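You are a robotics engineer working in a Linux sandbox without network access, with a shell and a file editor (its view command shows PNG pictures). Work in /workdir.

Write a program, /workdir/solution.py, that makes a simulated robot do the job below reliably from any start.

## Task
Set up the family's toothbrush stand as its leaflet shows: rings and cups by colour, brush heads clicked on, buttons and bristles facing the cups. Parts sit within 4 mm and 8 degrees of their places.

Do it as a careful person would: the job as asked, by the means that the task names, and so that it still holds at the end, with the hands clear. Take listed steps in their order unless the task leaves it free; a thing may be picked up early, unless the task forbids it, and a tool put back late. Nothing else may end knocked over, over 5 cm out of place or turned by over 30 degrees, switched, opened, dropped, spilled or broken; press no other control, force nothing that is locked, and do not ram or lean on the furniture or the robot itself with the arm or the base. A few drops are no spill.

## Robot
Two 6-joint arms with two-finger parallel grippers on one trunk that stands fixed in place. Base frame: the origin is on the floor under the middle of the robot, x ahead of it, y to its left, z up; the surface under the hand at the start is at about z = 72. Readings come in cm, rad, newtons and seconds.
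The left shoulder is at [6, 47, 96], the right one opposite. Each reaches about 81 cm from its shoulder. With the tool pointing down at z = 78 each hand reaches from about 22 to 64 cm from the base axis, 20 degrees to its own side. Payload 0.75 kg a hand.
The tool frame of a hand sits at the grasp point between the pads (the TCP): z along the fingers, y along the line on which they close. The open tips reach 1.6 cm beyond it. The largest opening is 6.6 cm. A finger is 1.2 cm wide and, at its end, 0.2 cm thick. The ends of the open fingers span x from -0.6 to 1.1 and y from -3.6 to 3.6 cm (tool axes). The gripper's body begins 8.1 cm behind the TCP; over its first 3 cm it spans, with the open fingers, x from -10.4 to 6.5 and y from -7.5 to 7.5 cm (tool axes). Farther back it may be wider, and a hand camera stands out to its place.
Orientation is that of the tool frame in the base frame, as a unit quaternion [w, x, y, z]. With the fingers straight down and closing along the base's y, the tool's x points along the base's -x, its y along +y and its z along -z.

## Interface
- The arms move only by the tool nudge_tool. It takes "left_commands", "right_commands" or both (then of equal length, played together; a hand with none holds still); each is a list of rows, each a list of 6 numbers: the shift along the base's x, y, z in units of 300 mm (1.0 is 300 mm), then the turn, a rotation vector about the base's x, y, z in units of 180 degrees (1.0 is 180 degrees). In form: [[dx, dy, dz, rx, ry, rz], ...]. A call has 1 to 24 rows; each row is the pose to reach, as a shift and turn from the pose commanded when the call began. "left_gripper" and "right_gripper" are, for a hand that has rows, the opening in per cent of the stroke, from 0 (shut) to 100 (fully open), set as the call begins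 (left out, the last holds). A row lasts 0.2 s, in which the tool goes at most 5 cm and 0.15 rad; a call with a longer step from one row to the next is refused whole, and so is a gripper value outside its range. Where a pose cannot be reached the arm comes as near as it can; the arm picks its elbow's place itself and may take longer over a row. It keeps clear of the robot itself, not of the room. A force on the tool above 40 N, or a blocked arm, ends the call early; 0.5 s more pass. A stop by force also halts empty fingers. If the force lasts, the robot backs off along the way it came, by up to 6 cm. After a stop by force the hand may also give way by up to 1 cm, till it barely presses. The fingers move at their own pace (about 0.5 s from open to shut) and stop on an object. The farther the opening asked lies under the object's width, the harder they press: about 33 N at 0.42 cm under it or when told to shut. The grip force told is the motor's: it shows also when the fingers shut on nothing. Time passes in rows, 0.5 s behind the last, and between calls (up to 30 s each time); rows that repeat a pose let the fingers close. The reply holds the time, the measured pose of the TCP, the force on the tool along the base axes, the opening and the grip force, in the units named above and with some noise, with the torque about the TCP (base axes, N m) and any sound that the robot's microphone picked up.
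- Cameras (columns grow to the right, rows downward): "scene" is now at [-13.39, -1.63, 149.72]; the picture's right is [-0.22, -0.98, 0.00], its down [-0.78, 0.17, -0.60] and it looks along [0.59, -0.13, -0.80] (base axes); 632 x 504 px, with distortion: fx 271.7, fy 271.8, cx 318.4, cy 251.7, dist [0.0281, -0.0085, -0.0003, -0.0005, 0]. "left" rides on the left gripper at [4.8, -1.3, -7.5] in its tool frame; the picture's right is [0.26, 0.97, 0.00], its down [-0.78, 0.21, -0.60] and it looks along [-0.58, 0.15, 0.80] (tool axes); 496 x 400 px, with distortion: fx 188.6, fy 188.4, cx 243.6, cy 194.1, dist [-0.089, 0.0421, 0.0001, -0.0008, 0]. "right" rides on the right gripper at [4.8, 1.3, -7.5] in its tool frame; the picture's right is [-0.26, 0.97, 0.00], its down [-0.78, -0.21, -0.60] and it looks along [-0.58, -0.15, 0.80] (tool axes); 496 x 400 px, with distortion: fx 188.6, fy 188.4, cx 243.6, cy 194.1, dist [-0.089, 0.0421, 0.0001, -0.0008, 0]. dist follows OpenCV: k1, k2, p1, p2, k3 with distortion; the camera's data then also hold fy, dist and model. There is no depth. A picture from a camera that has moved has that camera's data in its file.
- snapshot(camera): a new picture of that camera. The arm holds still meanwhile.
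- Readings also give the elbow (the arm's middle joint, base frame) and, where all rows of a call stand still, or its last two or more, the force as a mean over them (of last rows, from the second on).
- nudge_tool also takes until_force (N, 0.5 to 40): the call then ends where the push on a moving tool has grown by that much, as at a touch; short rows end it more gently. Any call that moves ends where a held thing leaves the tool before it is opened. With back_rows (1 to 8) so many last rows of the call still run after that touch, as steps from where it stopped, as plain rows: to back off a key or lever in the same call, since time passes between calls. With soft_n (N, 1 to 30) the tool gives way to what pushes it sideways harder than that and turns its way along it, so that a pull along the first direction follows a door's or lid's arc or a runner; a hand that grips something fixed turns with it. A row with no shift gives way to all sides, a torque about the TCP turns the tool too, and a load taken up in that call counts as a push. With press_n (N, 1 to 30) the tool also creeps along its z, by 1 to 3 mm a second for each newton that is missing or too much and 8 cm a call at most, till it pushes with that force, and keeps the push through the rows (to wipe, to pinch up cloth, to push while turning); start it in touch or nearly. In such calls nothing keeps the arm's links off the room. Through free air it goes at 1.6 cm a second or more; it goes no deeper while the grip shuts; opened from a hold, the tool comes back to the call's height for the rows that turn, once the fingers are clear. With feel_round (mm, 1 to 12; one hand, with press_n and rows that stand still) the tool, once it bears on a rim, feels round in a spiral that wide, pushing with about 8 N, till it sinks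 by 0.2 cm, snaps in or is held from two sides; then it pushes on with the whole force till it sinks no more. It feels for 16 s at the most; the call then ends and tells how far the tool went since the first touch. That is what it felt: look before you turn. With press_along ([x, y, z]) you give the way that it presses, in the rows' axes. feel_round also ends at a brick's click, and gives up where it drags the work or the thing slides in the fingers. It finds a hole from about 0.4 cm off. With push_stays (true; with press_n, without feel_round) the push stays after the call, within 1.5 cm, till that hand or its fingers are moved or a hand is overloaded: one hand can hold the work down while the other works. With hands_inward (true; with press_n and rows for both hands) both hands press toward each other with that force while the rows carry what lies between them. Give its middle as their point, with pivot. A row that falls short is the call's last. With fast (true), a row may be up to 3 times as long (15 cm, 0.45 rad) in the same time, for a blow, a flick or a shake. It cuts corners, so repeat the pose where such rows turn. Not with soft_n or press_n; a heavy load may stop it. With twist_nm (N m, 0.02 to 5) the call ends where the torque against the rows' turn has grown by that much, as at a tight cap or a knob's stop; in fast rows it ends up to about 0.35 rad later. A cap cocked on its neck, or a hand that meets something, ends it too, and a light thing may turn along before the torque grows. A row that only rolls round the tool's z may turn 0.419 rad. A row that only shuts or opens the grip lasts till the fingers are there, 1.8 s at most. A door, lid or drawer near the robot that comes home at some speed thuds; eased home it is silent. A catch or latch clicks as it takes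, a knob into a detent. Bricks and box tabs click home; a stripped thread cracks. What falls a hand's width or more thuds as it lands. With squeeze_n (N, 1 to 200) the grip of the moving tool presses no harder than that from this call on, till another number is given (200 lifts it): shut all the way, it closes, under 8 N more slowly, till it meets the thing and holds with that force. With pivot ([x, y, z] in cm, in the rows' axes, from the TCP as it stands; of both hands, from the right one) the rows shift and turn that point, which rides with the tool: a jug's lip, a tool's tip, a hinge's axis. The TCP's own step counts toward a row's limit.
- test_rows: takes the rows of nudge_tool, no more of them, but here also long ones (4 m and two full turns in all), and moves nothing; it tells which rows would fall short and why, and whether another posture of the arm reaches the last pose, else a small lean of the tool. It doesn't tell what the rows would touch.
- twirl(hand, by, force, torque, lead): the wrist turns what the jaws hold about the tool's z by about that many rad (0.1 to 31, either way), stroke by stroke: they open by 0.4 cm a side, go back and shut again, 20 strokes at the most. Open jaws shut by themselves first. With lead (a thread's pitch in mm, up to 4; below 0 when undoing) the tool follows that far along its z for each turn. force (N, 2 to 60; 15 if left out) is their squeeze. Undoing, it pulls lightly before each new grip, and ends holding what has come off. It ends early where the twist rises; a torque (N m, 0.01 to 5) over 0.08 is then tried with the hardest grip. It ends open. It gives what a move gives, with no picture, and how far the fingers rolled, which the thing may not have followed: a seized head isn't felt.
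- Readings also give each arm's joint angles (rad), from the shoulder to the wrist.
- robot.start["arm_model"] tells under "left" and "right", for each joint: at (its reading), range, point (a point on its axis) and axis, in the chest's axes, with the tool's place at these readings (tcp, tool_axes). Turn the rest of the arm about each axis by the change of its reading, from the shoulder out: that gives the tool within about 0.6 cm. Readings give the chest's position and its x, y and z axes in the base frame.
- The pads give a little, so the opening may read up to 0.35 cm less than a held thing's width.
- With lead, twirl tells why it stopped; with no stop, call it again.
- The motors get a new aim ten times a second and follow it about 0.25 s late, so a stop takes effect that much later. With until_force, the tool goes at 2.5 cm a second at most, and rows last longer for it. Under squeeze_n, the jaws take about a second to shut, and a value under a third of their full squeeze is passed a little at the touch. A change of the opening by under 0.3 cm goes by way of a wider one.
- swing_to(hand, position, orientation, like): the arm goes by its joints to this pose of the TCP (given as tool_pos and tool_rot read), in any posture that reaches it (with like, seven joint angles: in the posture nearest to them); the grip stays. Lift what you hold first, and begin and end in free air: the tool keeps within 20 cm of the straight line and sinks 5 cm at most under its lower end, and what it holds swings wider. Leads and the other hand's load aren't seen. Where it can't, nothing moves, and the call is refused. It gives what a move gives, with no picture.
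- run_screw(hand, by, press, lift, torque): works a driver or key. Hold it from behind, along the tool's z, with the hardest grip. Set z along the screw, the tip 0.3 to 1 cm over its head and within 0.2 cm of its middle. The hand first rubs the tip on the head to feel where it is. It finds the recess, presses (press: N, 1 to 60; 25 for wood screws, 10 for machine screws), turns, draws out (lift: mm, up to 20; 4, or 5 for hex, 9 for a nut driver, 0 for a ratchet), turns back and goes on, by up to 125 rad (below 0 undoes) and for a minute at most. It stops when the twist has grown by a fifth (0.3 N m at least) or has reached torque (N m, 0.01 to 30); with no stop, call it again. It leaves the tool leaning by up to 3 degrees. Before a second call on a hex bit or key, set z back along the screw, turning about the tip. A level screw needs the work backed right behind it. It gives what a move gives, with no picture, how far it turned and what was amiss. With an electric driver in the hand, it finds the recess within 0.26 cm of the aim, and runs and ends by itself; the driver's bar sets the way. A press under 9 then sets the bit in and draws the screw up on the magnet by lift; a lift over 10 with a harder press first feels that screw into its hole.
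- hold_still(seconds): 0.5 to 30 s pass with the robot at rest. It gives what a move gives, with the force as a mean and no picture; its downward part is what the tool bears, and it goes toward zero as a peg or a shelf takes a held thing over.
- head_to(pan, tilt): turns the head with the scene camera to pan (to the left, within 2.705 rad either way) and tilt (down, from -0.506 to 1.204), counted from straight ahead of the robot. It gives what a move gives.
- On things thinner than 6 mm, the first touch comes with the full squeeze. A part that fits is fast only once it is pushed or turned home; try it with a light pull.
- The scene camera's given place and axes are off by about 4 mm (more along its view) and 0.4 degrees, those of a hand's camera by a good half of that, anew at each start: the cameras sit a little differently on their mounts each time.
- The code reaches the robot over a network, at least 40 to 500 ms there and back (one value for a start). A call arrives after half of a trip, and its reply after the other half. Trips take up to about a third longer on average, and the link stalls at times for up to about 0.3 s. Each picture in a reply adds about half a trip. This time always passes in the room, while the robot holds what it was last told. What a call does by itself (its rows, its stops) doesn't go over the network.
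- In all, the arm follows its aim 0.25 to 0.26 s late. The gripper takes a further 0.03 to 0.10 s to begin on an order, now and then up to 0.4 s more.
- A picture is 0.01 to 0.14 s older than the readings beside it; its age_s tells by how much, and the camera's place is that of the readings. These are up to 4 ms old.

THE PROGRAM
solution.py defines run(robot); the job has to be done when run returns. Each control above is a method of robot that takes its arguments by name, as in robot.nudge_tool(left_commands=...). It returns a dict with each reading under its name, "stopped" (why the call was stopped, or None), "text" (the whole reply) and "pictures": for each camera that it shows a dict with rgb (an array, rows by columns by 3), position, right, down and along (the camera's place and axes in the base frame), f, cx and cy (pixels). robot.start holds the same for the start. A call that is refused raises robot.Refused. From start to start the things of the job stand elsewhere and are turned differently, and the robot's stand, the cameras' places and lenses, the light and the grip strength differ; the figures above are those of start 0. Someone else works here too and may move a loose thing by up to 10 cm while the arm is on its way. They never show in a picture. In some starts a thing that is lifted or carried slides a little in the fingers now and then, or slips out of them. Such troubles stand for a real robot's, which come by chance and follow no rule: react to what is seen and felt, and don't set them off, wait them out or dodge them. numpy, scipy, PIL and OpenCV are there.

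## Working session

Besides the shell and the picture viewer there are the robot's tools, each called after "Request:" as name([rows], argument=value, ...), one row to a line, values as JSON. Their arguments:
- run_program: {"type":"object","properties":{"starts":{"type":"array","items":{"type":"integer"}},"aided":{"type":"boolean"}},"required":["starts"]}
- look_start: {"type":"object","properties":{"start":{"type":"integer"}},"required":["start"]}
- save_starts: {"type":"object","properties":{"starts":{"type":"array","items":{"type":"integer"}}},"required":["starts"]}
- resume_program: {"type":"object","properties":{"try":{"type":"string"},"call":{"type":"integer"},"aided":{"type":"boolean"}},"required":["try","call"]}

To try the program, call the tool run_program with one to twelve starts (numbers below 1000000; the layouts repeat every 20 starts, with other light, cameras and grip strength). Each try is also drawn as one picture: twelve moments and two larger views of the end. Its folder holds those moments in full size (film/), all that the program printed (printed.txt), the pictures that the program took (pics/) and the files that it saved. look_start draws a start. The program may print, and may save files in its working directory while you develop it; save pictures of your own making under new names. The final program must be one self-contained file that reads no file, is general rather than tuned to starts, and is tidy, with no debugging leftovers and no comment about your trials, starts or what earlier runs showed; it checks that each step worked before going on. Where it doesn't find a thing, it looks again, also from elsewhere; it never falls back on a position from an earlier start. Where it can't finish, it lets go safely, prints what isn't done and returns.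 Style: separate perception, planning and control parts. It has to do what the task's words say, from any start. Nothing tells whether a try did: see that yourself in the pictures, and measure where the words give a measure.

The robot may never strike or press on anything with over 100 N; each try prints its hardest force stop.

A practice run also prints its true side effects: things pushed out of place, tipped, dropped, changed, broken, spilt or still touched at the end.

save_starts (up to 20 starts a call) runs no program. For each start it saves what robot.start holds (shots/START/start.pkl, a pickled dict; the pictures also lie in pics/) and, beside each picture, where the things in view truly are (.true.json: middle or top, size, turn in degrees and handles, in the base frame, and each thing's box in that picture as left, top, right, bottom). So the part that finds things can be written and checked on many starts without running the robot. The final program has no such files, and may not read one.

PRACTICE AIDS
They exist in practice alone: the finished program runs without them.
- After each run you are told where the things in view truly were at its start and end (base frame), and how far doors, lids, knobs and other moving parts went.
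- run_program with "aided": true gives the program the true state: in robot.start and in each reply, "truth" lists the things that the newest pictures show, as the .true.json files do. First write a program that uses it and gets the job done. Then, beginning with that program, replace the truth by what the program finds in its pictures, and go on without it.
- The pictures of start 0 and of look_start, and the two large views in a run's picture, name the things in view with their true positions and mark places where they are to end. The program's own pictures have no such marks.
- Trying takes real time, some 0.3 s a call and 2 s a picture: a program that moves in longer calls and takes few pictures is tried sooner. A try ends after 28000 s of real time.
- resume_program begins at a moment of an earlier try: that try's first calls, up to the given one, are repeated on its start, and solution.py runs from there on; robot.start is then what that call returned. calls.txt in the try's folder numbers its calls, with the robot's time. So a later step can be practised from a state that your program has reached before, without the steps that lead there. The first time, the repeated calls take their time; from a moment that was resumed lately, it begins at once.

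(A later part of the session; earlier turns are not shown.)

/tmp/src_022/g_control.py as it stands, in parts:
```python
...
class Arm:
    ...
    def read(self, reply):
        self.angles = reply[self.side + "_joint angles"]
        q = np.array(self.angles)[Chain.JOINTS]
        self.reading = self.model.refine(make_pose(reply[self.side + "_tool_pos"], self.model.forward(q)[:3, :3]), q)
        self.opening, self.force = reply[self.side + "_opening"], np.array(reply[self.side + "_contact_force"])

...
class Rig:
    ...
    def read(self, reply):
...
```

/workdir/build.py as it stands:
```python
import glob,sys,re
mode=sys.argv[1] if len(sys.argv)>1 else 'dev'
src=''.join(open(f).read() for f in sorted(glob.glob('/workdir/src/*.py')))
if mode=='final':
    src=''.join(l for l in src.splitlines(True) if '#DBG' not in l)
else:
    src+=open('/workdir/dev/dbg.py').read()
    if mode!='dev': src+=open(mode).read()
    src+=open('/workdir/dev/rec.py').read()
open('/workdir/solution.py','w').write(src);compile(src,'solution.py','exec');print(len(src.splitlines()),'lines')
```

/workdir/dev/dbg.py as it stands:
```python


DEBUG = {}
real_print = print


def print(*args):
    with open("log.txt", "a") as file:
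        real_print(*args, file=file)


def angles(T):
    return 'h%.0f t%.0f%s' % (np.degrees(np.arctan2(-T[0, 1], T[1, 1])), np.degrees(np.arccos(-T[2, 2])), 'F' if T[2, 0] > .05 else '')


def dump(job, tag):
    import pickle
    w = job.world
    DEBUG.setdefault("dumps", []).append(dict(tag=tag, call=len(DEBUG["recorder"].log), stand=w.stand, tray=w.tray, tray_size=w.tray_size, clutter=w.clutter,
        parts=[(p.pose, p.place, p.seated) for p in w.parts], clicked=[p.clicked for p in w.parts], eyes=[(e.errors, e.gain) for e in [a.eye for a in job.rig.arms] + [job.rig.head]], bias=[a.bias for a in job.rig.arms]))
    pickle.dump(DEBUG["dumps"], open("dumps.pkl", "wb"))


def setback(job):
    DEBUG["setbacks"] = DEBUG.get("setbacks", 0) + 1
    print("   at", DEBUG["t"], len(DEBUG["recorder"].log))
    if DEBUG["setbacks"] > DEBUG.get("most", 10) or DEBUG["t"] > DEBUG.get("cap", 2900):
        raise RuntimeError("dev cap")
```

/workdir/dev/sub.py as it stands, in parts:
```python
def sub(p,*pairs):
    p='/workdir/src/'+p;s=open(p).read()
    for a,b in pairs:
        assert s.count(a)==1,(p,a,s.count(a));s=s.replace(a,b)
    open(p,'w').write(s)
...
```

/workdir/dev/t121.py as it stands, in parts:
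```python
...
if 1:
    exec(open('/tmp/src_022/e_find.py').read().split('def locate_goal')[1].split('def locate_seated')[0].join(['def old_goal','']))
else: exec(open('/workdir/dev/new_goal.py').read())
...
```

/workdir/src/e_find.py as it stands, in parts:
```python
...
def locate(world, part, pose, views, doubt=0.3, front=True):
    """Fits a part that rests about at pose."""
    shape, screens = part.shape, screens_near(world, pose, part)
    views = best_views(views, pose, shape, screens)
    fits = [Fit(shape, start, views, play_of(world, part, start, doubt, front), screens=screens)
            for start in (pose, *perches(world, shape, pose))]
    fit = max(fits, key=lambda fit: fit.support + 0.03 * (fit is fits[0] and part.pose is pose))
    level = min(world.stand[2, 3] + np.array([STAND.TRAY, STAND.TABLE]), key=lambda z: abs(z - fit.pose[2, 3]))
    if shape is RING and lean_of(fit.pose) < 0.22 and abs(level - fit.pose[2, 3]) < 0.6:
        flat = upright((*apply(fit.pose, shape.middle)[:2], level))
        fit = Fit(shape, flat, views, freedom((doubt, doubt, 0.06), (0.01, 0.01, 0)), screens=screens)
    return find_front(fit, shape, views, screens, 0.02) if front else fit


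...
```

```bash
cd /workdir; export OMP_NUM_THREADS=1 OPENBLAS_NUM_THREADS=1; cat > /tmp/ed4.py <<'EOF'
exec(open('/workdir/dev/sub.py').read())
sub('e_find.py',('''(0.01, 0.01, 0)), screens=screens)
''','''(0.01, 0.01, 0)), screens=screens)
        fit.pose[2, 3] = max(fit.pose[2, 3], level - 0.1)
'''))
EOF
python3 /tmp/ed4.py; sed -n 40,80p dev/t103.py; (time python3 dev/t103.py 5 | grep -v "^   " | tail -40) > /tmp/s5.txt 2>&1 & (time python3 dev/t103.py 9 | grep -v "^   " | tail -40) > /tmp/s9.txt 2>&1; wait; cat /tmp/s5.txt /tmp/s9.txt
```

```text
gone=lambda *a:[]
_roll=roll_of_held
def roll_of_held(pose,view):_roll(pose,view);return .02
_take=Worker.take
def take(s,arm,part,access):R.width=width_at(part.shape,access.grasp);_take(s,arm,part,access)
Worker.take=take
_press=Rig.presses
def press(s,arm,point,forces):
    arm.part.clicked=rng.random()<.7;return _press(s,arm,point,forces[:1])
Rig.presses=press
R=Fake();job=Job(R);R.job=job;w=true_world(int(sys.argv[1]));job.world.__dict__.update(w.__dict__);job.scout.get_bearings=lambda:None;job.scout.search=lambda:None
print(job.do(),R.t)
handle 1 right final 8.9 h-30 t50 h10 t50 0 0
handle 2 right final 5.2 h65 t35 h10 t35 79.19999999999999 0
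handle 0 left final 5.1 h-65 t42 h-50 t42 147.9 0
handle 3 left staged 5.2 h-35 t35 h-80 t35 229.6 0
handle 3 right final 2.4 h40 t35 h60 t35 275.6 0
pink ring 1 right final 3.2 h111 t42 h40 t42 363.0999999999999 0
green ring 2 right final 0.8 h-24 t35 h30 t35 442.9 0
blue ring 0 right staged 4.5 h-169 t15 h60 t15 500.40000000000003 0
blue ring 0 left final 2.6 h-10 t42 h-40 t42 541.4999999999998 0
yellow ring 3 right final 1.4 h137 t25 h20 t25 608.6999999999997 0
head 1 right final 6.7 h0 t50 h29 t50 696.1999999999998 0
head 2 right final 1.4 h10 t42 h-8 t42 801.1999999999996 0
head 0 left final 18.7 h-30 t58 h-80 t58 871.7999999999997 0
head 3 right final 2.5 h-20 t25 h-12 t25 957.5999999999995 0
orange tube 0 right staged 4.8 h-53 t35 h90 t35 1029.0999999999995 0
orange tube 0 right final 4.6 h-20 t50 h-0 t50 1075.1999999999994 0
adjust head 1 right 3.8 by 4.6 h17 t50 1194.4999999999993 0
pink cup 1 right final 2.9 h64 t35 h50 t35 1226.5999999999995 0
green cup 2 left staged 2.0 h20 t35 h-40 t35 1265.4999999999998 0
green cup 2 right final 0.5 h90 t35 h-0 t35 1306.3999999999999 0
blue cup 0 right staged 2.9 h-74 t35 h10 t35 1356.7000000000003 0
blue cup 0 left final 2.5 h-20 t42 h-70 t42 1398.4 0
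yellow cup 3 right final 0.4 h150 t35 h70 t35 1449.8000000000004 0
[] 1513.2000000000005

real	0m48.100s
user	0m47.734s
sys	0m0.131s
handle 1 left final 7.1 h-65 t50 h-50 t50 0 0
handle 2 right final 3.6 h-30 t50 h10 t50 68.69999999999999 0
handle 0 left final 2.8 h-5 t35 h-30 t35 136.0 0
handle 3 right final 1.5 h75 t35 h20 t35 193.80000000000013 0
pink ring 1 left staged 4.8 h-4 t25 h-0 t25 271.60000000000014 0
pink ring 1 left final 3.7 h-10 t50 h-30 t50 305.10000000000014 0
green ring 2 right final 1.3 h-30 t35 h30 t35 360.00000000000017 0
blue ring 0 left final 2.7 h-30 t35 h-30 t35 427.9000000000002 0
yellow ring 3 right final 1.6 h-4 t25 h30 t25 494.0000000000002 0
head 1 left final 6.2 h-0 t50 h-21 t50 568.9000000000003 0
head 2 right final 7.3 h30 t42 h62 t42 658.4000000000001 0
head 0 left final 8.0 h-20 t50 h-70 t50 743.8000000000002 0
head 3 right final 7.6 h-20 t35 h-11 t35 837.6 0
orange tube 0 right staged 8.7 h93 t35 h-0 t35 895.9000000000002 0
orange tube 0 right final 8.3 h-10 t50 h10 t50 943.9000000000002 0
pink cup 1 left final 1.8 h35 t42 h-20 t42 1063.2000000000003 0
green cup 2 left staged 1.7 h72 t35 h-80 t35 1110.2000000000007 0
green cup 2 right final 1.0 h80 t35 h10 t35 1155.3000000000006 0
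blue cup 0 right staged 2.1 h-56 t35 h80 t35 1204.3000000000009 0
blue cup 0 left final 1.3 h-80 t35 h-70 t35 1247.1000000000006 0
yellow cup 3 right final 0.4 h155 t35 h70 t35 1302.500000000001 0
[] 1371.0000000000016

real	0m36.981s
user	0m36.661s
sys	0m0.084s
```

```bash
cd /workdir; python3 build.py dev; cp -r src /tmp/src_023
df -h /workdir | tail -1; du -sh runs
```

```text
2684 lines
/dev/vda        252G  4.9G   77G   7% /
3.2G	runs
```

Request:
run_program(starts=[125,129,133,121,122,126,127,130,132,136], aided=true)

```text
start 125: the program ran to its end; ended at 2202 s after 1106 calls; force stops 0; side effects: none; picture: runs/023_start125/film.png
truly, at the start (base frame, cm): toothbrush handle middle [62.5, 12.0, 80.1], turned -65.0 degrees; blue name ring middle [31.6, -12.7, 72.4], turned 71.0 degrees; blue rinsing cup middle [54.0, -47.0, 75.9], turned -64.0 degrees; toothbrush handle middle [62.5, -30.5, 80.1], turned -130.0 degrees; pink name ring middle [33.6, 2.9, 73.3], turned -159.0 degrees; pink rinsing cup middle [35.3, 13.4, 76.8], turned 124.0 degrees; toothbrush handle middle [57.0, 17.2, 80.1], turned -105.0 degrees; green name ring middle [39.0, -16.1, 73.3], turned -104.0 degrees; green rinsing cup middle [46.5, 15.5, 76.8], turned -90.0 degrees; toothbrush handle middle [57.0, -35.2, 80.1], turned -35.0 degrees; yellow name ring middle [30.9, -3.5, 72.4], turned -123.0 degrees; yellow rinsing cup middle [34.7, -24.1, 76.8], turned -10.0 degrees; orange toothpaste tube middle [48.9, -30.8, 79.2], turned 107.0 degrees; brush head middle [43.3, 1.6, 76.7], turned -120.0 degrees; brush head middle [43.3, -5.6, 76.7], turned -70.0 degrees; brush head middle [43.4, -12.7, 76.7], turned -40.0 degrees
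truly, at the end (base frame, cm): toothbrush handle middle [61.9, -21.2, 80.7], turned -91.0 degrees; blue name ring middle [62.0, 3.4, 85.7], turned 69.0 degrees; blue rinsing cup middle [55.8, 3.4, 77.4], turned -62.0 degrees; toothbrush handle middle [62.0, -3.8, 80.7], turned -93.0 degrees; pink name ring middle [61.9, -3.8, 85.7], turned 128.0 degrees; pink rinsing cup middle [55.7, -3.7, 77.4], turned 113.0 degrees; toothbrush handle middle [62.0, 3.4, 80.7], turned -88.0 degrees; green name ring middle [61.9, -14.0, 85.7], turned -42.0 degrees; green rinsing cup middle [55.8, -14.0, 77.4], turned 100.0 degrees; toothbrush handle middle [61.9, -14.0, 80.7], turned -92.0 degrees; yellow name ring middle [62.0, -21.2, 85.7], turned 117.0 degrees; yellow rinsing cup middle [55.8, -21.2, 77.4], turned 130.0 degrees; orange toothpaste tube middle [61.9, -8.9, 79.8], turned -89.0 degrees; brush head middle [61.7, -14.0, 90.0], turned -92.0 degrees; brush head middle [61.7, -3.8, 90.0], turned -93.0 degrees; brush head middle [61.8, 3.4, 90.0], turned -90.0 degrees

start 129: the program ran to its end; ended at 1950 s after 968 calls; force stops 0; side effects: none; picture: runs/023_start129/film.png
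truly, at the start (base frame, cm): toothbrush handle middle [62.5, 17.0, 80.1], turned -65.0 degrees; blue name ring middle [36.5, -7.0, 73.3], turned -90.0 degrees; blue rinsing cup middle [49.9, -28.9, 76.8], turned 74.0 degrees; toothbrush handle middle [62.5, -25.5, 80.1], turned -130.0 degrees; pink name ring middle [32.0, 3.5, 72.9], turned 166.0 degrees; pink rinsing cup middle [35.3, 14.3, 76.8], turned 75.0 degrees; toothbrush handle middle [57.0, 22.2, 80.1], turned -105.0 degrees; green name ring middle [36.5, -13.0, 73.3], turned -90.0 degrees; green rinsing cup middle [40.8, 24.3, 76.8], turned -88.0 degrees; toothbrush handle middle [57.0, -30.2, 80.1], turned -35.0 degrees; yellow name ring middle [32.5, -2.8, 73.0], turned 156.0 degrees; yellow rinsing cup middle [35.5, -19.4, 76.8], turned -174.0 degrees; orange toothpaste tube middle [34.3, -31.1, 79.2], turned -16.0 degrees; brush head middle [43.3, 6.6, 76.7], turned -120.0 degrees; brush head middle [43.3, -0.6, 76.7], turned -70.0 degrees; brush head middle [43.4, -7.7, 76.7], turned -40.0 degrees
truly, at the end (base frame, cm): toothbrush handle middle [62.0, 8.5, 80.7], turned -90.0 degrees; blue name ring middle [62.0, 8.4, 85.7], turned -100.0 degrees; blue rinsing cup middle [56.0, 8.3, 77.4], turned -54.0 degrees; toothbrush handle middle [62.0, -9.1, 80.7], turned -91.0 degrees; pink name ring middle [62.0, 1.3, 85.7], turned -49.0 degrees; pink rinsing cup middle [55.9, 1.3, 77.4], turned 17.0 degrees; toothbrush handle middle [62.0, 1.3, 80.7], turned -89.0 degrees; green name ring middle [62.0, -9.1, 85.7], turned -51.0 degrees; green rinsing cup middle [55.7, -9.2, 77.4], turned 32.0 degrees; toothbrush handle middle [62.0, -16.2, 80.7], turned -93.0 degrees; yellow name ring middle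 [62.0, -16.3, 85.7], turned 35.0 degrees; yellow rinsing cup middle [55.8, -16.3, 77.4], turned 106.0 degrees; orange toothpaste tube middle [62.0, -3.9, 79.8], turned -92.0 degrees; brush head middle [61.8, -9.1, 90.0], turned -95.0 degrees; brush head middle [61.8, 1.3, 90.0], turned -90.0 degrees; brush head middle [61.8, 8.4, 90.0], turned -90.0 degrees

start 133: the program ran to its end; ended at 2440 s after 1162 calls; force stops 0; side effects: none; picture: runs/023_start133/film.png
truly, at the start (base frame, cm): toothbrush handle middle [57.5, 32.0, 80.1], turned -65.0 degrees; blue name ring middle [32.3, 2.6, 73.3], turned 87.0 degrees; blue rinsing cup middle [44.2, -24.6, 74.6], turned -174.0 degrees; toothbrush handle middle [57.5, -10.5, 80.1], turned -130.0 degrees; pink name ring middle [28.6, 19.8, 73.3], turned 163.0 degrees; pink rinsing cup middle [30.8, 28.8, 76.8], turned -79.0 degrees; toothbrush handle middle [52.0, 37.2, 80.1], turned -105.0 degrees; green name ring middle [26.8, -2.3, 72.4], turned 11.0 degrees; green rinsing cup middle [43.9, 38.5, 76.8], turned -125.0 degrees; toothbrush handle middle [52.0, -15.2, 80.1], turned -35.0 degrees; yellow name ring middle [31.5, 14.0, 73.3], turned -90.0 degrees; yellow rinsing cup middle [33.0, -6.5, 76.8], turned -90.0 degrees; orange toothpaste tube middle [35.9, -14.3, 79.2], turned 108.0 degrees; brush head middle [38.3, 21.6, 76.7], turned -120.0 degrees; brush head middle [38.3, 14.4, 76.7], turned -70.0 degrees; brush head middle [38.4, 7.3, 76.7], turned -40.0 degrees
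truly, at the end (base frame, cm): toothbrush handle middle [57.0, 16.2, 80.7], turned -91.0 degrees; blue name ring middle [57.0, 23.3, 85.7], turned 8.0 degrees; blue rinsing cup middle [51.0, 23.3, 77.4], turned 93.0 degrees; toothbrush handle middle [57.0, 23.3, 80.7], turned -93.0 degrees; pink name ring middle [57.1, 16.1, 85.7], turned 50.0 degrees; pink rinsing cup middle [50.8, 16.3, 77.4], turned 61.0 degrees; toothbrush handle middle [57.1, 5.7, 80.7], turned -88.0 degrees; green name ring middle [57.1, 5.8, 85.7], turned -85.0 degrees; green rinsing cup middle [51.0, 5.7, 77.4], turned -4.0 degrees; toothbrush handle middle [57.1, -1.3, 80.7], turned -91.0 degrees; yellow name ring middle [57.1, -1.3, 85.7], turned 159.0 degrees; yellow rinsing cup middle [50.9, -1.4, 77.4], turned -151.0 degrees; orange toothpaste tube middle [57.2, 11.0, 79.8], turned -92.0 degrees; brush head middle [56.8, 23.3, 90.0], turned -88.0 degrees; brush head middle [56.8, 16.1, 90.0], turned -89.0 degrees; brush head middle [56.9, 5.7, 90.0], turned -87.0 degrees

start 121: the program ran to its end; ended at 1915 s after 953 calls; force stops 0; side effects: none; picture: runs/023_start121/film.png
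truly, at the start (base frame, cm): toothbrush handle middle [57.5, 22.0, 80.1], turned -65.0 degrees; blue name ring middle [34.4, -4.9, 73.3], turned -125.0 degrees; blue rinsing cup middle [42.5, -23.5, 76.8], turned -90.0 degrees; toothbrush handle middle [57.5, -20.5, 80.1], turned -130.0 degrees; pink name ring middle [29.7, 8.5, 73.3], turned -126.0 degrees; pink rinsing cup middle [30.4, 22.8, 76.8], turned -71.0 degrees; toothbrush handle middle [52.0, 27.2, 80.1], turned -105.0 degrees; green name ring middle [28.8, -9.5, 73.3], turned -170.0 degrees; green rinsing cup middle [44.9, 25.0, 76.8], turned -26.0 degrees; toothbrush handle middle [52.0, -25.2, 80.1], turned -35.0 degrees; yellow name ring middle [34.0, 3.2, 73.3], turned -37.0 degrees; yellow rinsing cup middle [31.3, -20.0, 76.8], turned 98.0 degrees; orange toothpaste tube middle [47.9, -33.9, 78.3], turned 92.0 degrees; brush head middle [38.3, 11.6, 76.7], turned -120.0 degrees; brush head middle [38.3, 4.4, 76.7], turned -70.0 degrees; brush head middle [38.4, -2.7, 76.7], turned -40.0 degrees
truly, at the end (base frame, cm): toothbrush handle middle [57.1, 6.1, 80.7], turned -88.0 degrees; blue name ring middle [57.1, 13.3, 85.7], turned -113.0 degrees; blue rinsing cup middle [50.9, 13.3, 77.4], turned -89.0 degrees; toothbrush handle middle [57.2, -4.2, 80.7], turned -89.0 degrees; pink name ring middle [57.1, 6.1, 85.7], turned 112.0 degrees; pink rinsing cup middle [50.9, 6.1, 77.4], turned 69.0 degrees; toothbrush handle middle [57.1, 13.3, 80.7], turned -91.0 degrees; green name ring middle [57.2, -4.2, 85.7], turned -36.0 degrees; green rinsing cup middle [50.8, -4.3, 77.4], turned 46.0 degrees; toothbrush handle middle [57.1, -11.3, 80.7], turned -93.0 degrees; yellow name ring middle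 [57.1, -11.3, 85.7], turned -42.0 degrees; yellow rinsing cup middle [51.0, -11.2, 77.4], turned -122.0 degrees; orange toothpaste tube middle [57.1, 1.0, 79.8], turned 90.0 degrees; brush head middle [56.9, 13.4, 90.0], turned -92.0 degrees; brush head middle [56.8, 6.1, 90.0], turned -86.0 degrees; brush head middle [56.9, -4.2, 90.0], turned -93.0 degrees

start 122: the program ran to its end; ended at 1791 s after 979 calls; force stops 0; side effects: none; picture: runs/023_start122/film.png
truly, at the start (base frame, cm): toothbrush handle middle [57.5, 22.0, 80.1], turned -65.0 degrees; blue name ring middle [30.5, -2.2, 73.3], turned -15.0 degrees; blue rinsing cup middle [40.8, -26.4, 76.8], turned 163.0 degrees; toothbrush handle middle [57.5, -20.5, 80.1], turned -130.0 degrees; pink name ring middle [31.5, 10.0, 73.3], turned -90.0 degrees; pink rinsing cup middle [31.9, 16.9, 76.8], turned 151.0 degrees; toothbrush handle middle [52.0, 27.2, 80.1], turned -105.0 degrees; green name ring middle [29.8, -7.9, 73.3], turned -168.0 degrees; green rinsing cup middle [40.8, 26.9, 76.8], turned 76.0 degrees; toothbrush handle middle [52.0, -25.2, 80.1], turned -35.0 degrees; yellow name ring middle [34.2, 4.3, 73.3], turned -62.0 degrees; yellow rinsing cup middle [31.3, -14.9, 76.8], turned -95.0 degrees; orange toothpaste tube middle [39.4, -41.2, 78.3], turned -81.0 degrees; brush head middle [38.3, 11.6, 76.7], turned -120.0 degrees; brush head middle [38.3, 4.4, 76.7], turned -70.0 degrees; brush head middle [38.4, -2.7, 76.7], turned -40.0 degrees
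truly, at the end (base frame, cm): toothbrush handle middle [56.8, 6.2, 80.7], turned -89.0 degrees; blue name ring middle [56.8, 13.3, 85.7], turned 67.0 degrees; blue rinsing cup middle [50.7, 13.2, 77.4], turned -46.0 degrees; toothbrush handle middle [56.9, -4.3, 80.7], turned -91.0 degrees; pink name ring middle [56.9, 6.2, 85.7], turned -150.0 degrees; pink rinsing cup middle [50.6, 6.1, 77.4], turned 68.0 degrees; toothbrush handle middle [56.8, 13.3, 80.7], turned -88.0 degrees; green name ring middle [56.9, -4.2, 85.7], turned -45.0 degrees; green rinsing cup middle [50.8, -4.3, 77.4], turned 166.0 degrees; toothbrush handle middle [57.0, -11.3, 80.7], turned -92.0 degrees; yellow name ring middle [57.0, -11.3, 85.7], turned -62.0 degrees; yellow rinsing cup middle [50.8, -11.2, 77.4], turned 35.0 degrees; orange toothpaste tube middle [56.9, 0.9, 79.8], turned 89.0 degrees; brush head middle [56.7, -4.3, 90.0], turned -88.0 degrees; brush head middle [56.6, 6.2, 90.0], turned -88.0 degrees; brush head middle [56.6, 13.3, 90.0], turned -89.0 degrees

start 126: the program ran to its end; ended at 1387 s after 821 calls; force stops 5, the hardest at 54 N; side effects: none; picture: runs/023_start126/film.png
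truly, at the start (base frame, cm): toothbrush handle middle [57.5, 32.0, 80.1], turned -65.0 degrees; blue name ring middle [26.4, 5.2, 72.4], turned 82.0 degrees; blue rinsing cup middle [47.4, -25.3, 75.9], turned 143.0 degrees; toothbrush handle middle [57.5, -10.5, 80.1], turned -130.0 degrees; pink name ring middle [26.6, 16.2, 72.4], turned -123.0 degrees; pink rinsing cup middle [32.3, 30.6, 76.8], turned 66.0 degrees; toothbrush handle middle [52.0, 37.2, 80.1], turned -105.0 degrees; green name ring middle [33.1, 1.8, 73.3], turned -134.0 degrees; green rinsing cup middle [44.7, 33.6, 76.8], turned 28.0 degrees; toothbrush handle middle [52.0, -15.2, 80.1], turned -35.0 degrees; yellow name ring middle [34.3, 14.2, 73.3], turned -3.0 degrees; yellow rinsing cup middle [30.6, -5.0, 76.8], turned 17.0 degrees; orange toothpaste tube middle [43.2, -6.0, 79.2], turned 92.0 degrees; brush head middle [38.3, 21.6, 76.7], turned -120.0 degrees; brush head middle [38.3, 14.4, 76.7], turned -70.0 degrees; brush head middle [38.4, 7.3, 76.7], turned -40.0 degrees
truly, at the end (base frame, cm): toothbrush handle middle [57.2, 16.2, 80.7], turned -88.0 degrees; blue name ring middle [57.0, 23.2, 85.7], turned -139.0 degrees; blue rinsing cup middle [47.4, -25.3, 75.9], turned 143.0 degrees; toothbrush handle middle [57.0, 23.3, 80.7], turned -93.0 degrees; pink name ring middle [57.2, 16.1, 85.7], turned 27.0 degrees; pink rinsing cup middle [32.3, 30.6, 76.8], turned 66.0 degrees; toothbrush handle middle [57.1, 5.8, 80.7], turned -90.0 degrees; green name ring middle [57.2, 5.8, 85.7], turned -147.0 degrees; green rinsing cup middle [44.7, 33.6, 76.8], turned 28.0 degrees; toothbrush handle middle [47.9, -10.0, 80.1], turned 27.0 degrees; yellow name ring middle [47.9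, -10.0, 85.1], turned 84.0 degrees; yellow rinsing cup middle [30.6, -5.0, 76.8], turned 17.0 degrees; orange toothpaste tube middle [43.2, -6.0, 79.2], turned 92.0 degrees; brush head middle [47.7, -9.9, 89.5], turned -141.0 degrees; brush head middle [56.9, 16.2, 90.0], turned -88.0 degrees; brush head middle [56.9, 5.8, 90.0], turned -87.0 degrees

start 127: the program ran to its end; ended at 2000 s after 1063 calls; force stops 0; side effects: none; picture: runs/023_start127/film.png
truly, at the start (base frame, cm): toothbrush handle middle [62.5, 27.0, 80.1], turned -65.0 degrees; blue name ring middle [31.4, 5.3, 72.4], turned -58.0 degrees; blue rinsing cup middle [50.5, -20.2, 76.8], turned 174.0 degrees; toothbrush handle middle [62.5, -15.5, 80.1], turned -130.0 degrees; pink name ring middle [39.1, 13.4, 73.3], turned 39.0 degrees; pink rinsing cup middle [37.5, 23.5, 76.8], turned -90.0 degrees; toothbrush handle middle [57.0, 32.2, 80.1], turned -105.0 degrees; green name ring middle [30.9, -7.6, 72.4], turned -65.0 degrees; green rinsing cup middle [45.8, 25.1, 76.8], turned -163.0 degrees; toothbrush handle middle [57.0, -20.2, 80.1], turned -35.0 degrees; yellow name ring middle [36.5, 9.0, 73.3], turned -90.0 degrees; yellow rinsing cup middle [33.4, -17.8, 76.8], turned 90.0 degrees; orange toothpaste tube middle [41.8, -20.8, 79.2], turned 135.0 degrees; brush head middle [43.3, 16.6, 76.7], turned -120.0 degrees; brush head middle [43.3, 9.4, 76.7], turned -70.0 degrees; brush head middle [43.4, 2.3, 76.7], turned -40.0 degrees
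truly, at the end (base frame, cm): toothbrush handle middle [62.0, 11.2, 80.7], turned -93.0 degrees; blue rinsing cup middle [55.9, 18.3, 77.4], turned -144.0 degrees; toothbrush handle middle [62.1, 18.3, 80.7], turned -89.0 degrees; pink rinsing cup middle [55.9, 11.2, 77.4], turned -178.0 degrees; toothbrush handle middle [62.1, 0.9, 80.7], turned -91.0 degrees; green name ring middle [62.1, 0.9, 85.7], turned -85.0 degrees; green rinsing cup middle [55.7, 0.9, 77.4], turned 88.0 degrees; toothbrush handle middle [62.1, -6.3, 80.7], turned -89.0 degrees; yellow name ring middle [62.1, -6.3, 85.7], turned -67.0 degrees; yellow rinsing cup middle [55.8, -6.2, 77.4], turned -151.0 degrees; orange toothpaste tube middle [62.0, 6.0, 79.8], turned -90.0 degrees; brush head middle [61.8, -6.3, 90.0], turned -91.0 degrees; brush head middle [61.8, 11.2, 90.0], turned -91.0 degrees; brush head middle [61.9, 0.9, 90.0], turned -92.0 degrees; brush head middle [61.9, 18.3, 90.0], turned -90.0 degrees

start 130: the program ran to its end; ended at 2068 s after 1228 calls; force stops 0; side effects: none; picture: runs/023_start130/film.png
truly, at the start (base frame, cm): toothbrush handle middle [57.5, 22.0, 80.1], turned -65.0 degrees; blue name ring middle [31.5, -2.0, 73.3], turned -90.0 degrees; blue rinsing cup middle [42.5, -23.5, 76.8], turned -90.0 degrees; toothbrush handle middle [57.5, -20.5, 80.1], turned -130.0 degrees; pink name ring middle [32.1, 6.6, 73.3], turned 71.0 degrees; pink rinsing cup middle [31.0, 17.6, 76.8], turned -43.0 degrees; toothbrush handle middle [52.0, 27.2, 80.1], turned -105.0 degrees; green name ring middle [29.1, -7.7, 73.3], turned -22.0 degrees; green rinsing cup middle [44.3, 24.8, 76.8], turned 108.0 degrees; toothbrush handle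 middle [52.0, -25.2, 80.1], turned -35.0 degrees; yellow name ring middle [34.5, 2.1, 73.3], turned -169.0 degrees; yellow rinsing cup middle [36.4, -15.7, 76.8], turned 172.0 degrees; orange toothpaste tube middle [32.7, -38.8, 78.3], turned -153.0 degrees; brush head middle [38.3, 11.6, 76.7], turned -120.0 degrees; brush head middle [38.3, 4.4, 76.7], turned -70.0 degrees; brush head middle [38.4, -2.7, 76.7], turned -40.0 degrees
truly, at the end (base frame, cm): toothbrush handle middle [57.0, 6.2, 80.7], turned -90.0 degrees; blue name ring middle [57.1, 13.3, 85.7], turned -23.0 degrees; blue rinsing cup middle [50.7, 13.3, 77.4], turned 101.0 degrees; toothbrush handle middle [57.1, -4.2, 80.7], turned -88.0 degrees; pink name ring middle [57.0, 6.2, 85.7], turned 35.0 degrees; pink rinsing cup middle [50.7, 6.3, 77.4], turned -122.0 degrees; toothbrush handle middle [57.0, 13.3, 80.7], turned -91.0 degrees; green name ring middle [57.1, -4.1, 85.7], turned 113.0 degrees; green rinsing cup middle [50.9, -4.3, 77.4], turned 3.0 degrees; toothbrush handle middle [57.0, -11.3, 80.7], turned -91.0 degrees; yellow name ring middle [57.0, -11.3, 85.7], turned -169.0 degrees; yellow rinsing cup middle [51.0, -11.3, 77.4], turned -68.0 degrees; orange toothpaste tube middle [57.0, 1.1, 79.8], turned 89.0 degrees; brush head middle [56.8, -11.3, 90.0], turned -84.0 degrees; brush head middle [56.7, 6.2, 90.0], turned -87.0 degrees; brush head middle [56.9, -4.2, 90.0], turned -90.0 degrees

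start 132: the program ran to its end; ended at 1973 s after 1006 calls; force stops 0; side effects: none; picture: runs/023_start132/film.png
truly, at the start (base frame, cm): toothbrush handle middle [57.5, 22.0, 80.1], turned -65.0 degrees; blue name ring middle [28.4, 0.0, 73.3], turned 1.0 degrees; blue rinsing cup middle [41.0, -27.1, 76.8], turned -45.0 degrees; toothbrush handle middle [57.5, -20.5, 80.1], turned -130.0 degrees; pink name ring middle [30.3, 13.8, 73.3], turned 5.0 degrees; pink rinsing cup middle [32.5, 23.3, 76.8], turned 32.0 degrees; toothbrush handle middle [52.0, 27.2, 80.1], turned -105.0 degrees; green name ring middle [26.0, -8.0, 72.4], turned -61.0 degrees; green rinsing cup middle [41.5, 25.5, 76.8], turned -90.0 degrees; toothbrush handle middle [52.0, -25.2, 80.1], turned -35.0 degrees; yellow name ring middle [33.2, 2.3, 73.3], turned 88.0 degrees; yellow rinsing cup middle [32.2, -19.7, 76.8], turned -173.0 degrees; orange toothpaste tube middle [35.6, -36.9, 78.3], turned -177.0 degrees; brush head middle [38.3, 11.6, 76.7], turned -120.0 degrees; brush head middle [38.3, 4.4, 76.7], turned -70.0 degrees; brush head middle [38.4, -2.7, 76.7], turned -40.0 degrees
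truly, at the end (base frame, cm): toothbrush handle middle [57.1, 6.2, 80.7], turned -92.0 degrees; blue name ring middle [57.1, 13.2, 85.7], turned 78.0 degrees; blue rinsing cup middle [51.0, 13.3, 77.4], turned 135.0 degrees; toothbrush handle middle [57.1, -4.2, 80.7], turned -90.0 degrees; pink name ring middle [57.0, 6.1, 85.7], turned -108.0 degrees; pink rinsing cup middle [50.8, 6.1, 77.4], turned -48.0 degrees; toothbrush handle middle [57.1, 13.3, 80.7], turned -90.0 degrees; green name ring middle [57.1, -4.1, 85.7], turned -96.0 degrees; green rinsing cup middle [51.0, -4.3, 77.4], turned -1.0 degrees; toothbrush handle middle [57.2, -11.3, 80.7], turned -91.0 degrees; yellow name ring middle [57.2, -11.3, 85.7], turned 95.0 degrees; yellow rinsing cup middle [50.9, -11.3, 77.4], turned -34.0 degrees; orange toothpaste tube middle [57.0, 1.0, 79.8], turned 90.0 degrees; brush head middle [56.9, 13.2, 90.0], turned -88.0 degrees; brush head middle [56.8, 6.2, 90.0], turned -91.0 degrees; brush head middle [56.9, -4.2, 90.0], turned -86.0 degrees

start 136: the program ran to its end; ended at 1756 s after 885 calls; force stops 0; side effects: none; picture: runs/023_start136/film.png
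truly, at the start (base frame, cm): toothbrush handle middle [57.5, 22.0, 80.1], turned -65.0 degrees; blue name ring middle [28.7, -3.8, 73.3], turned -164.0 degrees; blue rinsing cup middle [44.5, -20.7, 76.8], turned 9.0 degrees; toothbrush handle middle [57.5, -20.5, 80.1], turned -130.0 degrees; pink name ring middle [33.7, 8.0, 73.3], turned -18.0 degrees; pink rinsing cup middle [30.6, 22.2, 76.8], turned 51.0 degrees; toothbrush handle middle [52.0, 27.2, 80.1], turned -105.0 degrees; green name ring middle [31.5, -8.0, 73.3], turned -90.0 degrees; green rinsing cup middle [41.5, 25.5, 76.8], turned -90.0 degrees; toothbrush handle middle [52.0, -25.2, 80.1], turned -35.0 degrees; yellow name ring middle [28.5, 6.0, 73.3], turned -1.0 degrees; yellow rinsing cup middle [28.8, -14.7, 76.8], turned -154.0 degrees; orange toothpaste tube middle [34.8, -39.5, 78.3], turned -139.0 degrees; brush head middle [38.3, 11.6, 76.7], turned -120.0 degrees; brush head middle [38.3, 4.4, 76.7], turned -70.0 degrees; brush head middle [38.4, -2.7, 76.7], turned -40.0 degrees
truly, at the end (base frame, cm): toothbrush handle middle [56.9, 6.1, 80.7], turned -91.0 degrees; blue name ring middle [57.0, 13.3, 85.7], turned -96.0 degrees; blue rinsing cup middle [50.6, 13.2, 77.4], turned -160.0 degrees; toothbrush handle middle [57.0, -4.2, 80.7], turned -91.0 degrees; pink name ring middle [56.9, 6.2, 85.7], turned -68.0 degrees; pink rinsing cup middle [50.8, 6.0, 77.4], turned -8.0 degrees; toothbrush handle middle [57.0, 13.3, 80.7], turned -90.0 degrees; green name ring middle [57.0, -4.1, 85.7], turned 20.0 degrees; green rinsing cup middle [50.8, -4.2, 77.4], turned 18.0 degrees; toothbrush handle middle [57.0, -11.3, 80.7], turned -92.0 degrees; yellow name ring middle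 [57.0, -11.3, 85.7], turned -77.0 degrees; yellow rinsing cup middle [50.9, -11.3, 77.4], turned 106.0 degrees; orange toothpaste tube middle [57.0, 1.0, 79.8], turned 90.0 degrees; brush head middle [56.8, -4.2, 90.0], turned -94.0 degrees; brush head middle [56.7, 6.1, 90.0], turned -91.0 degrees; brush head middle [56.8, 13.3, 90.0], turned -89.0 degrees
```

```bash
cd /workdir; for s in 125 129 133 121 122 126 127 130 132 136; do echo == $s; grep -E "Setback|Not done|set up|STOP|adjust" runs/023_start$s/log.txt; done
```

```text
== 125
Setback: the blue cup isn't seen where it was.
Setback: the blue cup isn't seen where it was put.
The stand is set up.
== 129
adjust head 3 right 0.4 by -3.7 h9 t42 1254.6 637
The stand is set up.
== 133
Setback: the blue ring wasn't gripped.
adjust head 2 left 1.4 by -6.4 h-2 t42 1867.2 888
adjust head 0 left 0.1 by -2.7 h8 t35 1909.4 911
Setback: the blue cup has moved.
The stand is set up.
== 121
The stand is set up.
== 122
adjust head 2 right 1.1 by -6.8 h18 t42 1391.8 771
The stand is set up.
== 126
adjust head 0 left 0.1 by -2.4 h7 t35 991.7 582
Setback: the head isn't seen where it was put.
STOP stopped in row 9 (right hand): the force on the tool passed its limit at 54 N (the readings are from after the stop); the commanded pose is now the measured one []
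Setback: the arm was stopped: stopped in row 9 (right hand): the force on the tool passed its limit at 54 N (the readings are from after the stop); the commanded pose is now the measured one.
STOP stopped in row 6 (right hand): the force on the tool passed its limit at 53 N (the readings are from after the stop); the commanded pose is now the measured one []
Setback: the arm was stopped: stopped in row 6 (right hand): the force on the tool passed its limit at 53 N (the readings are from after the stop); the commanded pose is now the measured one.
STOP stopped in row 7 (right hand): the force on the tool passed its limit at 46 N (the readings are from after the stop); the commanded pose is now the measured one []
Setback: the arm was stopped: stopped in row 7 (right hand): the force on the tool passed its limit at 46 N (the readings are from after the stop); the commanded pose is now the measured one.
STOP stopped in row 7 (right hand): the force on the tool passed its limit at 43 N (the readings are from after the stop); the commanded pose is now the measured one []
Setback: the arm was stopped: stopped in row 7 (right hand): the force on the tool passed its limit at 43 N (the readings are from after the stop); the commanded pose is now the measured one.
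STOP stopped in row 5 (right hand): the force on the tool passed its limit at 40 N (the readings are from after the stop); the commanded pose is now the measured one []
Setback: the arm was stopped: stopped in row 5 (right hand): the force on the tool passed its limit at 40 N (the readings are from after the stop); the commanded pose is now the measured one.
== 127
adjust handle 2 left 8.0 by -4.0 h-26 t50 229.1 135
adjust handle 0 left 4.7 by 4.2 h-64 t50 804.0 436
adjust head 3 right 3.6 by 5.9 h14 t50 1424.6 775
The stand is set up.
== 130
adjust handle 1 left 2.1 by -7.9 h-52 t35 133.4 84
adjust handle 1 left 2.1 by 6.8 h-26 t35 182.3 111
Setback: the green cup isn't seen where it was.
adjust handle 0 left 0.9 by 6.7 h-6 t35 476.9 280
adjust handle 0 left 0.9 by -4.7 h-65 t35 519.0 306
adjust head 2 right 1.8 by 4.0 h2 t50 1162.1 686
Setback: the orange tube doesn't go into its place.
adjust head 2 right 1.3 by -4.6 h13 t42 1695.6 1028
The stand is set up.
== 132
Setback: the green ring isn't seen where it was.
The stand is set up.
== 136
Setback: the green cup isn't seen where it was.
The stand is set up.
```

```bash
cd /workdir; sed -n '/^head 3/,$p' runs/023_start126/log.txt | grep -vE "^  (cand|again|rod)" | cut -c1-200 | head -150
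```

```text
head 3 left staged 11.7 h-41 t14 h-20 t15 1027.3 605
   seen 0.71 n 51 [ 0.04  0.12 -0.  ] lean 0.6 1040.0 613
   at grasp [-1.2  0.6 -0.7]
   gripped 1.19 1.03 [-0.9  0.8 -1. ] 616
   held 0.55 n 34 spread 0.17 [-0.01 -0.03 -0.09] [ 0.9 -0.6 -0.2] 1.18  0.55 0.55
   roll 7.7
   held 0.72 n 69 spread 0.16 [ 0.01  0.   -0.02] [-0.  -1.4  0. ] 1.18  0.72 0.71
   roll 6.8
   staged 0.17 [-0.55  0.01 -0.01] 1066.6 627
Setback: the head isn't seen where it was put.
   at 1066.6 627
head 3 right final 7.2 h-176 t21F h10 t66 1132.9 670
   seen 0.90 n 65 [-0.02  0.08 -0.57] lean 3.6 1153.3 678
   at grasp [ 0.2 -0.1 -0. ]
   gripped 1.32 1.31 [ 0.  -0.1 -0.2] 681
   held 0.84 n 44 spread 0.12 [-0.11 -0.06 -0.02] [0.  1.5 0. ] 1.32  0.84 0.84
   held 0.62 n 44 spread 0.07 [-0.02  0.02 -0.04] [-0.  -0.7  0.1] 1.32  0.62 0.62
   goal fit 0.46 n 197 spread 0.03 [-0.15  0.01  0.03] [array([0., 0., 0.]), array([-0., -0., -0.])] True
   held 0.58 n 97 spread 0.03 [ 0.01 -0.01  0.02] [-0.   1.4  0. ] 1.32  0.58 0.57
   hover aside 0.18 above 0.26 lean 1.3 turn 0.3 1187.6 694
   glide 0.75 [ 2.4 -0.1  8.6] [0.9 0.8 1.5]
   glide 0.5 [ 1.  -1.5  2.1] [0.9 1.6 2.1]
   glide 0.25 [-1.2 -1.5 -3.6] [-2.4 -1.8  2. ]
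   glide 0 [ 1.   0.5 -1. ] [-3.6 -4.9  6.3]
   again [0.8 0.7 7.5] [-2.7 -6.1  6.3]
   goal fit 0.41 n 199 spread 0.03 [-0.21 -0.   -0.04] [array([-0., -0.,  0.]), array([ 0.,  0., -0.])] True
   held 0.58 n 95 spread 0.03 [-0.02 -0.01  0.01] [ 0.  -0.3 -0.1] 1.32  0.58 0.59
   hover aside 0.20 above -0.20 lean 0.3 turn -0.1 1197.1 703
   glide 0.75 [ 2.  -0.9  2.6] [ 3.6  4.2 -0.4]
   glide 0.5 [ 0.9 -0.7  6.4] [2.4 2.6 0.3]
   glide 0.25 [-0.6 -0.3  5. ] [0.7 0.1 2.5]
   glide 0 [ 0.8 -0.5 -0.6] [-4.1 -5.2  6.6]
   again [ 0.5 -0.4  7.8] [-0.7 -2.5  7.2]
   goal fit 0.40 n 201 spread 0.07 [-0.06  0.03 -0.05] [array([-0.,  0., -0.]), array([-0.06, -0.22,  0.05])] False
   held 0.56 n 97 spread 0.04 [ 0.03  0.02 -0.  ] [-0.1  0.9  0.2] 1.32  0.56 0.56
   hover aside 0.13 above -0.22 lean 0.9 turn -0.1 1206.7 712
   glide 0.75 [-1.9 -0.2  6.4] [-4.5 -5.2  0.6]
   glide 0.5 [-0.2  0.6  3.2] [-3.9 -4.6  1.3]
   glide 0.25 [-0.2 -0.2  0.7] [-3.8 -4.4  1.9]
   glide 0 [ 0.8 -0.  -5.9] [-5.1 -5.7  2.7]
   down [ 0.6 -0.1  2.2] [-0.6 -0.5  0.5] 1213.3 717
   press 4 [-0.5 -0.2 -1.7] [1.4 3.1 4.7] [-1. -1.  7. -6. -5. 11.] False
   press 8 [-2.4 -1.1 -6.4] [1.2 0.7 7.4] [ 0.  1. 13.  0. -5. 12.] False
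   press 12 [-2.3 -1.9 -7. ] [-1.4 -0.6 11. ] [-0.  1. 14.  3. -4. 11.] False
   SOUND snap
   press 15 [ -2.7  -2.7 -10.8] [-1.3 -1.1 14.1] [-0.  7. 12.  9. -2.  5.] True
   goal fit 0.37 n 401 spread 0.11 [-0.05  0.12  0.22] [array([-0.12, -0.01,  0.22]), array([0.06, 0.12, 0.03]), array([ 0.03, -0.03, -0.11])] None
   socket [-0.08 -0.04 -0.02]
   seat handle 0.44 mark 0.92 n 376 fronts 2 aside 0.23 above -0.16 lean 1.2 turn -0.3 1245.9 737
   goal fit 0.43 n 374 spread 0.03 [-0.15  0.08  0.07] [array([ 0.  , -0.01,  0.01]), array([ 0.  ,  0.01, -0.  ]), array([-0.01, -0.  , -0.01]), array([ 0., -0.,  0.])] True
   seat yellow ring 0.54 mark 0.00 n 254 fronts 2 aside 0.10 above -0.04 lean 3.8 turn 0.0 1245.9 737
   goal fit 0.43 n 374 spread 0.03 [-0.15  0.09  0.07] [array([ 0.  , -0.01,  0.01]), array([ 0.  ,  0.01, -0.  ]), array([-0.01, -0.  , -0.01]), array([ 0., -0.,  0.])] True
   seat head 0.54 mark 0.70 n 256 fronts 2 aside 0.02 above -0.17 lean 0.6 turn -172.9 1245.9 737
head 3 right staged 17.2 h37 t34 h150 t35 1245.9 737
   seen 0.61 n 50 [-0.05  0.09 -0.08] lean 0.7 1271.8 751
   at grasp [ 0.1  0.2 -1.2]
   gripped 1.24 1.25 [-0.1  0.2 -1.7] 754
   held 0.76 n 42 spread 0.09 [-0.04 -0.04  0.01] [-0.4 -1.   0.3] 1.24  0.76 0.76
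STOP stopped in row 9 (right hand): the force on the tool passed its limit at 54 N (the readings are from after the stop); the commanded pose is now the measured one []
Setback: the arm was stopped: stopped in row 9 (right hand): the force on the tool passed its limit at 54 N (the readings are from after the stop); the commanded pose is now the measured one.
   at 1297.0 762
   held 0.33 n 44 spread 0.16 [ 0.44  0.08 -0.47] [-0.1 12.6  0.2] 1.24  0.33 0.26
STOP stopped in row 6 (right hand): the force on the tool passed its limit at 53 N (the readings are from after the stop); the commanded pose is now the measured one []
Setback: the arm was stopped: stopped in row 6 (right hand): the force on the tool passed its limit at 53 N (the readings are from after the stop); the commanded pose is now the measured one.
   at 1301.8 766
   held 0.28 n 42 spread 0.10 [ 0.19  0.05 -0.03] [ 0.4  2.7 -0.3] 1.22  0.28 0.28
STOP stopped in row 7 (right hand): the force on the tool passed its limit at 46 N (the readings are from after the stop); the commanded pose is now the measured one []
Setback: the arm was stopped: stopped in row 7 (right hand): the force on the tool passed its limit at 46 N (the readings are from after the stop); the commanded pose is now the measured one.
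   at 1306.8 770
   held 0.26 n 42 spread 0.10 [ 0.11  0.01 -0.08] [ 0.8  2.6 -0.6] 1.23  0.26 0.28
STOP stopped in row 7 (right hand): the force on the tool passed its limit at 43 N (the readings are from after the stop); the commanded pose is now the measured one []
Setback: the arm was stopped: stopped in row 7 (right hand): the force on the tool passed its limit at 43 N (the readings are from after the stop); the commanded pose is now the measured one.
   at 1311.7 774
STOP stopped in row 5 (right hand): the force on the tool passed its limit at 40 N (the readings are from after the stop); the commanded pose is now the measured one []
Setback: the arm was stopped: stopped in row 5 (right hand): the force on the tool passed its limit at 40 N (the readings are from after the stop); the commanded pose is now the measured one.
   at 1323.2 780
Traceback (most recent call last):
  File "solution.py", line 2681, in run
    real_run(recorder)
    ~~~~~~~~^^^^^^^^^^
  File "solution.py", line 2603, in run
    undone = Job(robot).do()
  File "solution.py", line 2590, in do
    self.work([step for step in STEPS if step[0] is not CUP])
    ~~~~~~~~~^^^^^^^^^^^^^^^^^^^^^^^^^^^^^^^^^^^^^^^^^^^^^^^^
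  File "solution.py", line 2572, in work
    self.attempt(self.advance, *todo[0])
    ~~~~~~~~~~~~^^^^^^^^^^^^^^^^^^^^^^^^
  File "solution.py", line 2511, in attempt
    action(*arguments)
    ~~~~~~^^^^^^^^^^^^
  File "solution.py", line 2543, in advance
    goal = world.goal(parts[0], place)
  File "solution.py", line 561, in goal
    handle = self.seated(HANDLE, place).pose if bearer is None else bearer
             ^^^^^^^^^^^^^^^^^^^^^^^^^^^^^^^
AttributeError: 'NoneType' object has no attribute 'pose'

MEMORY ['304552', '248984']
```

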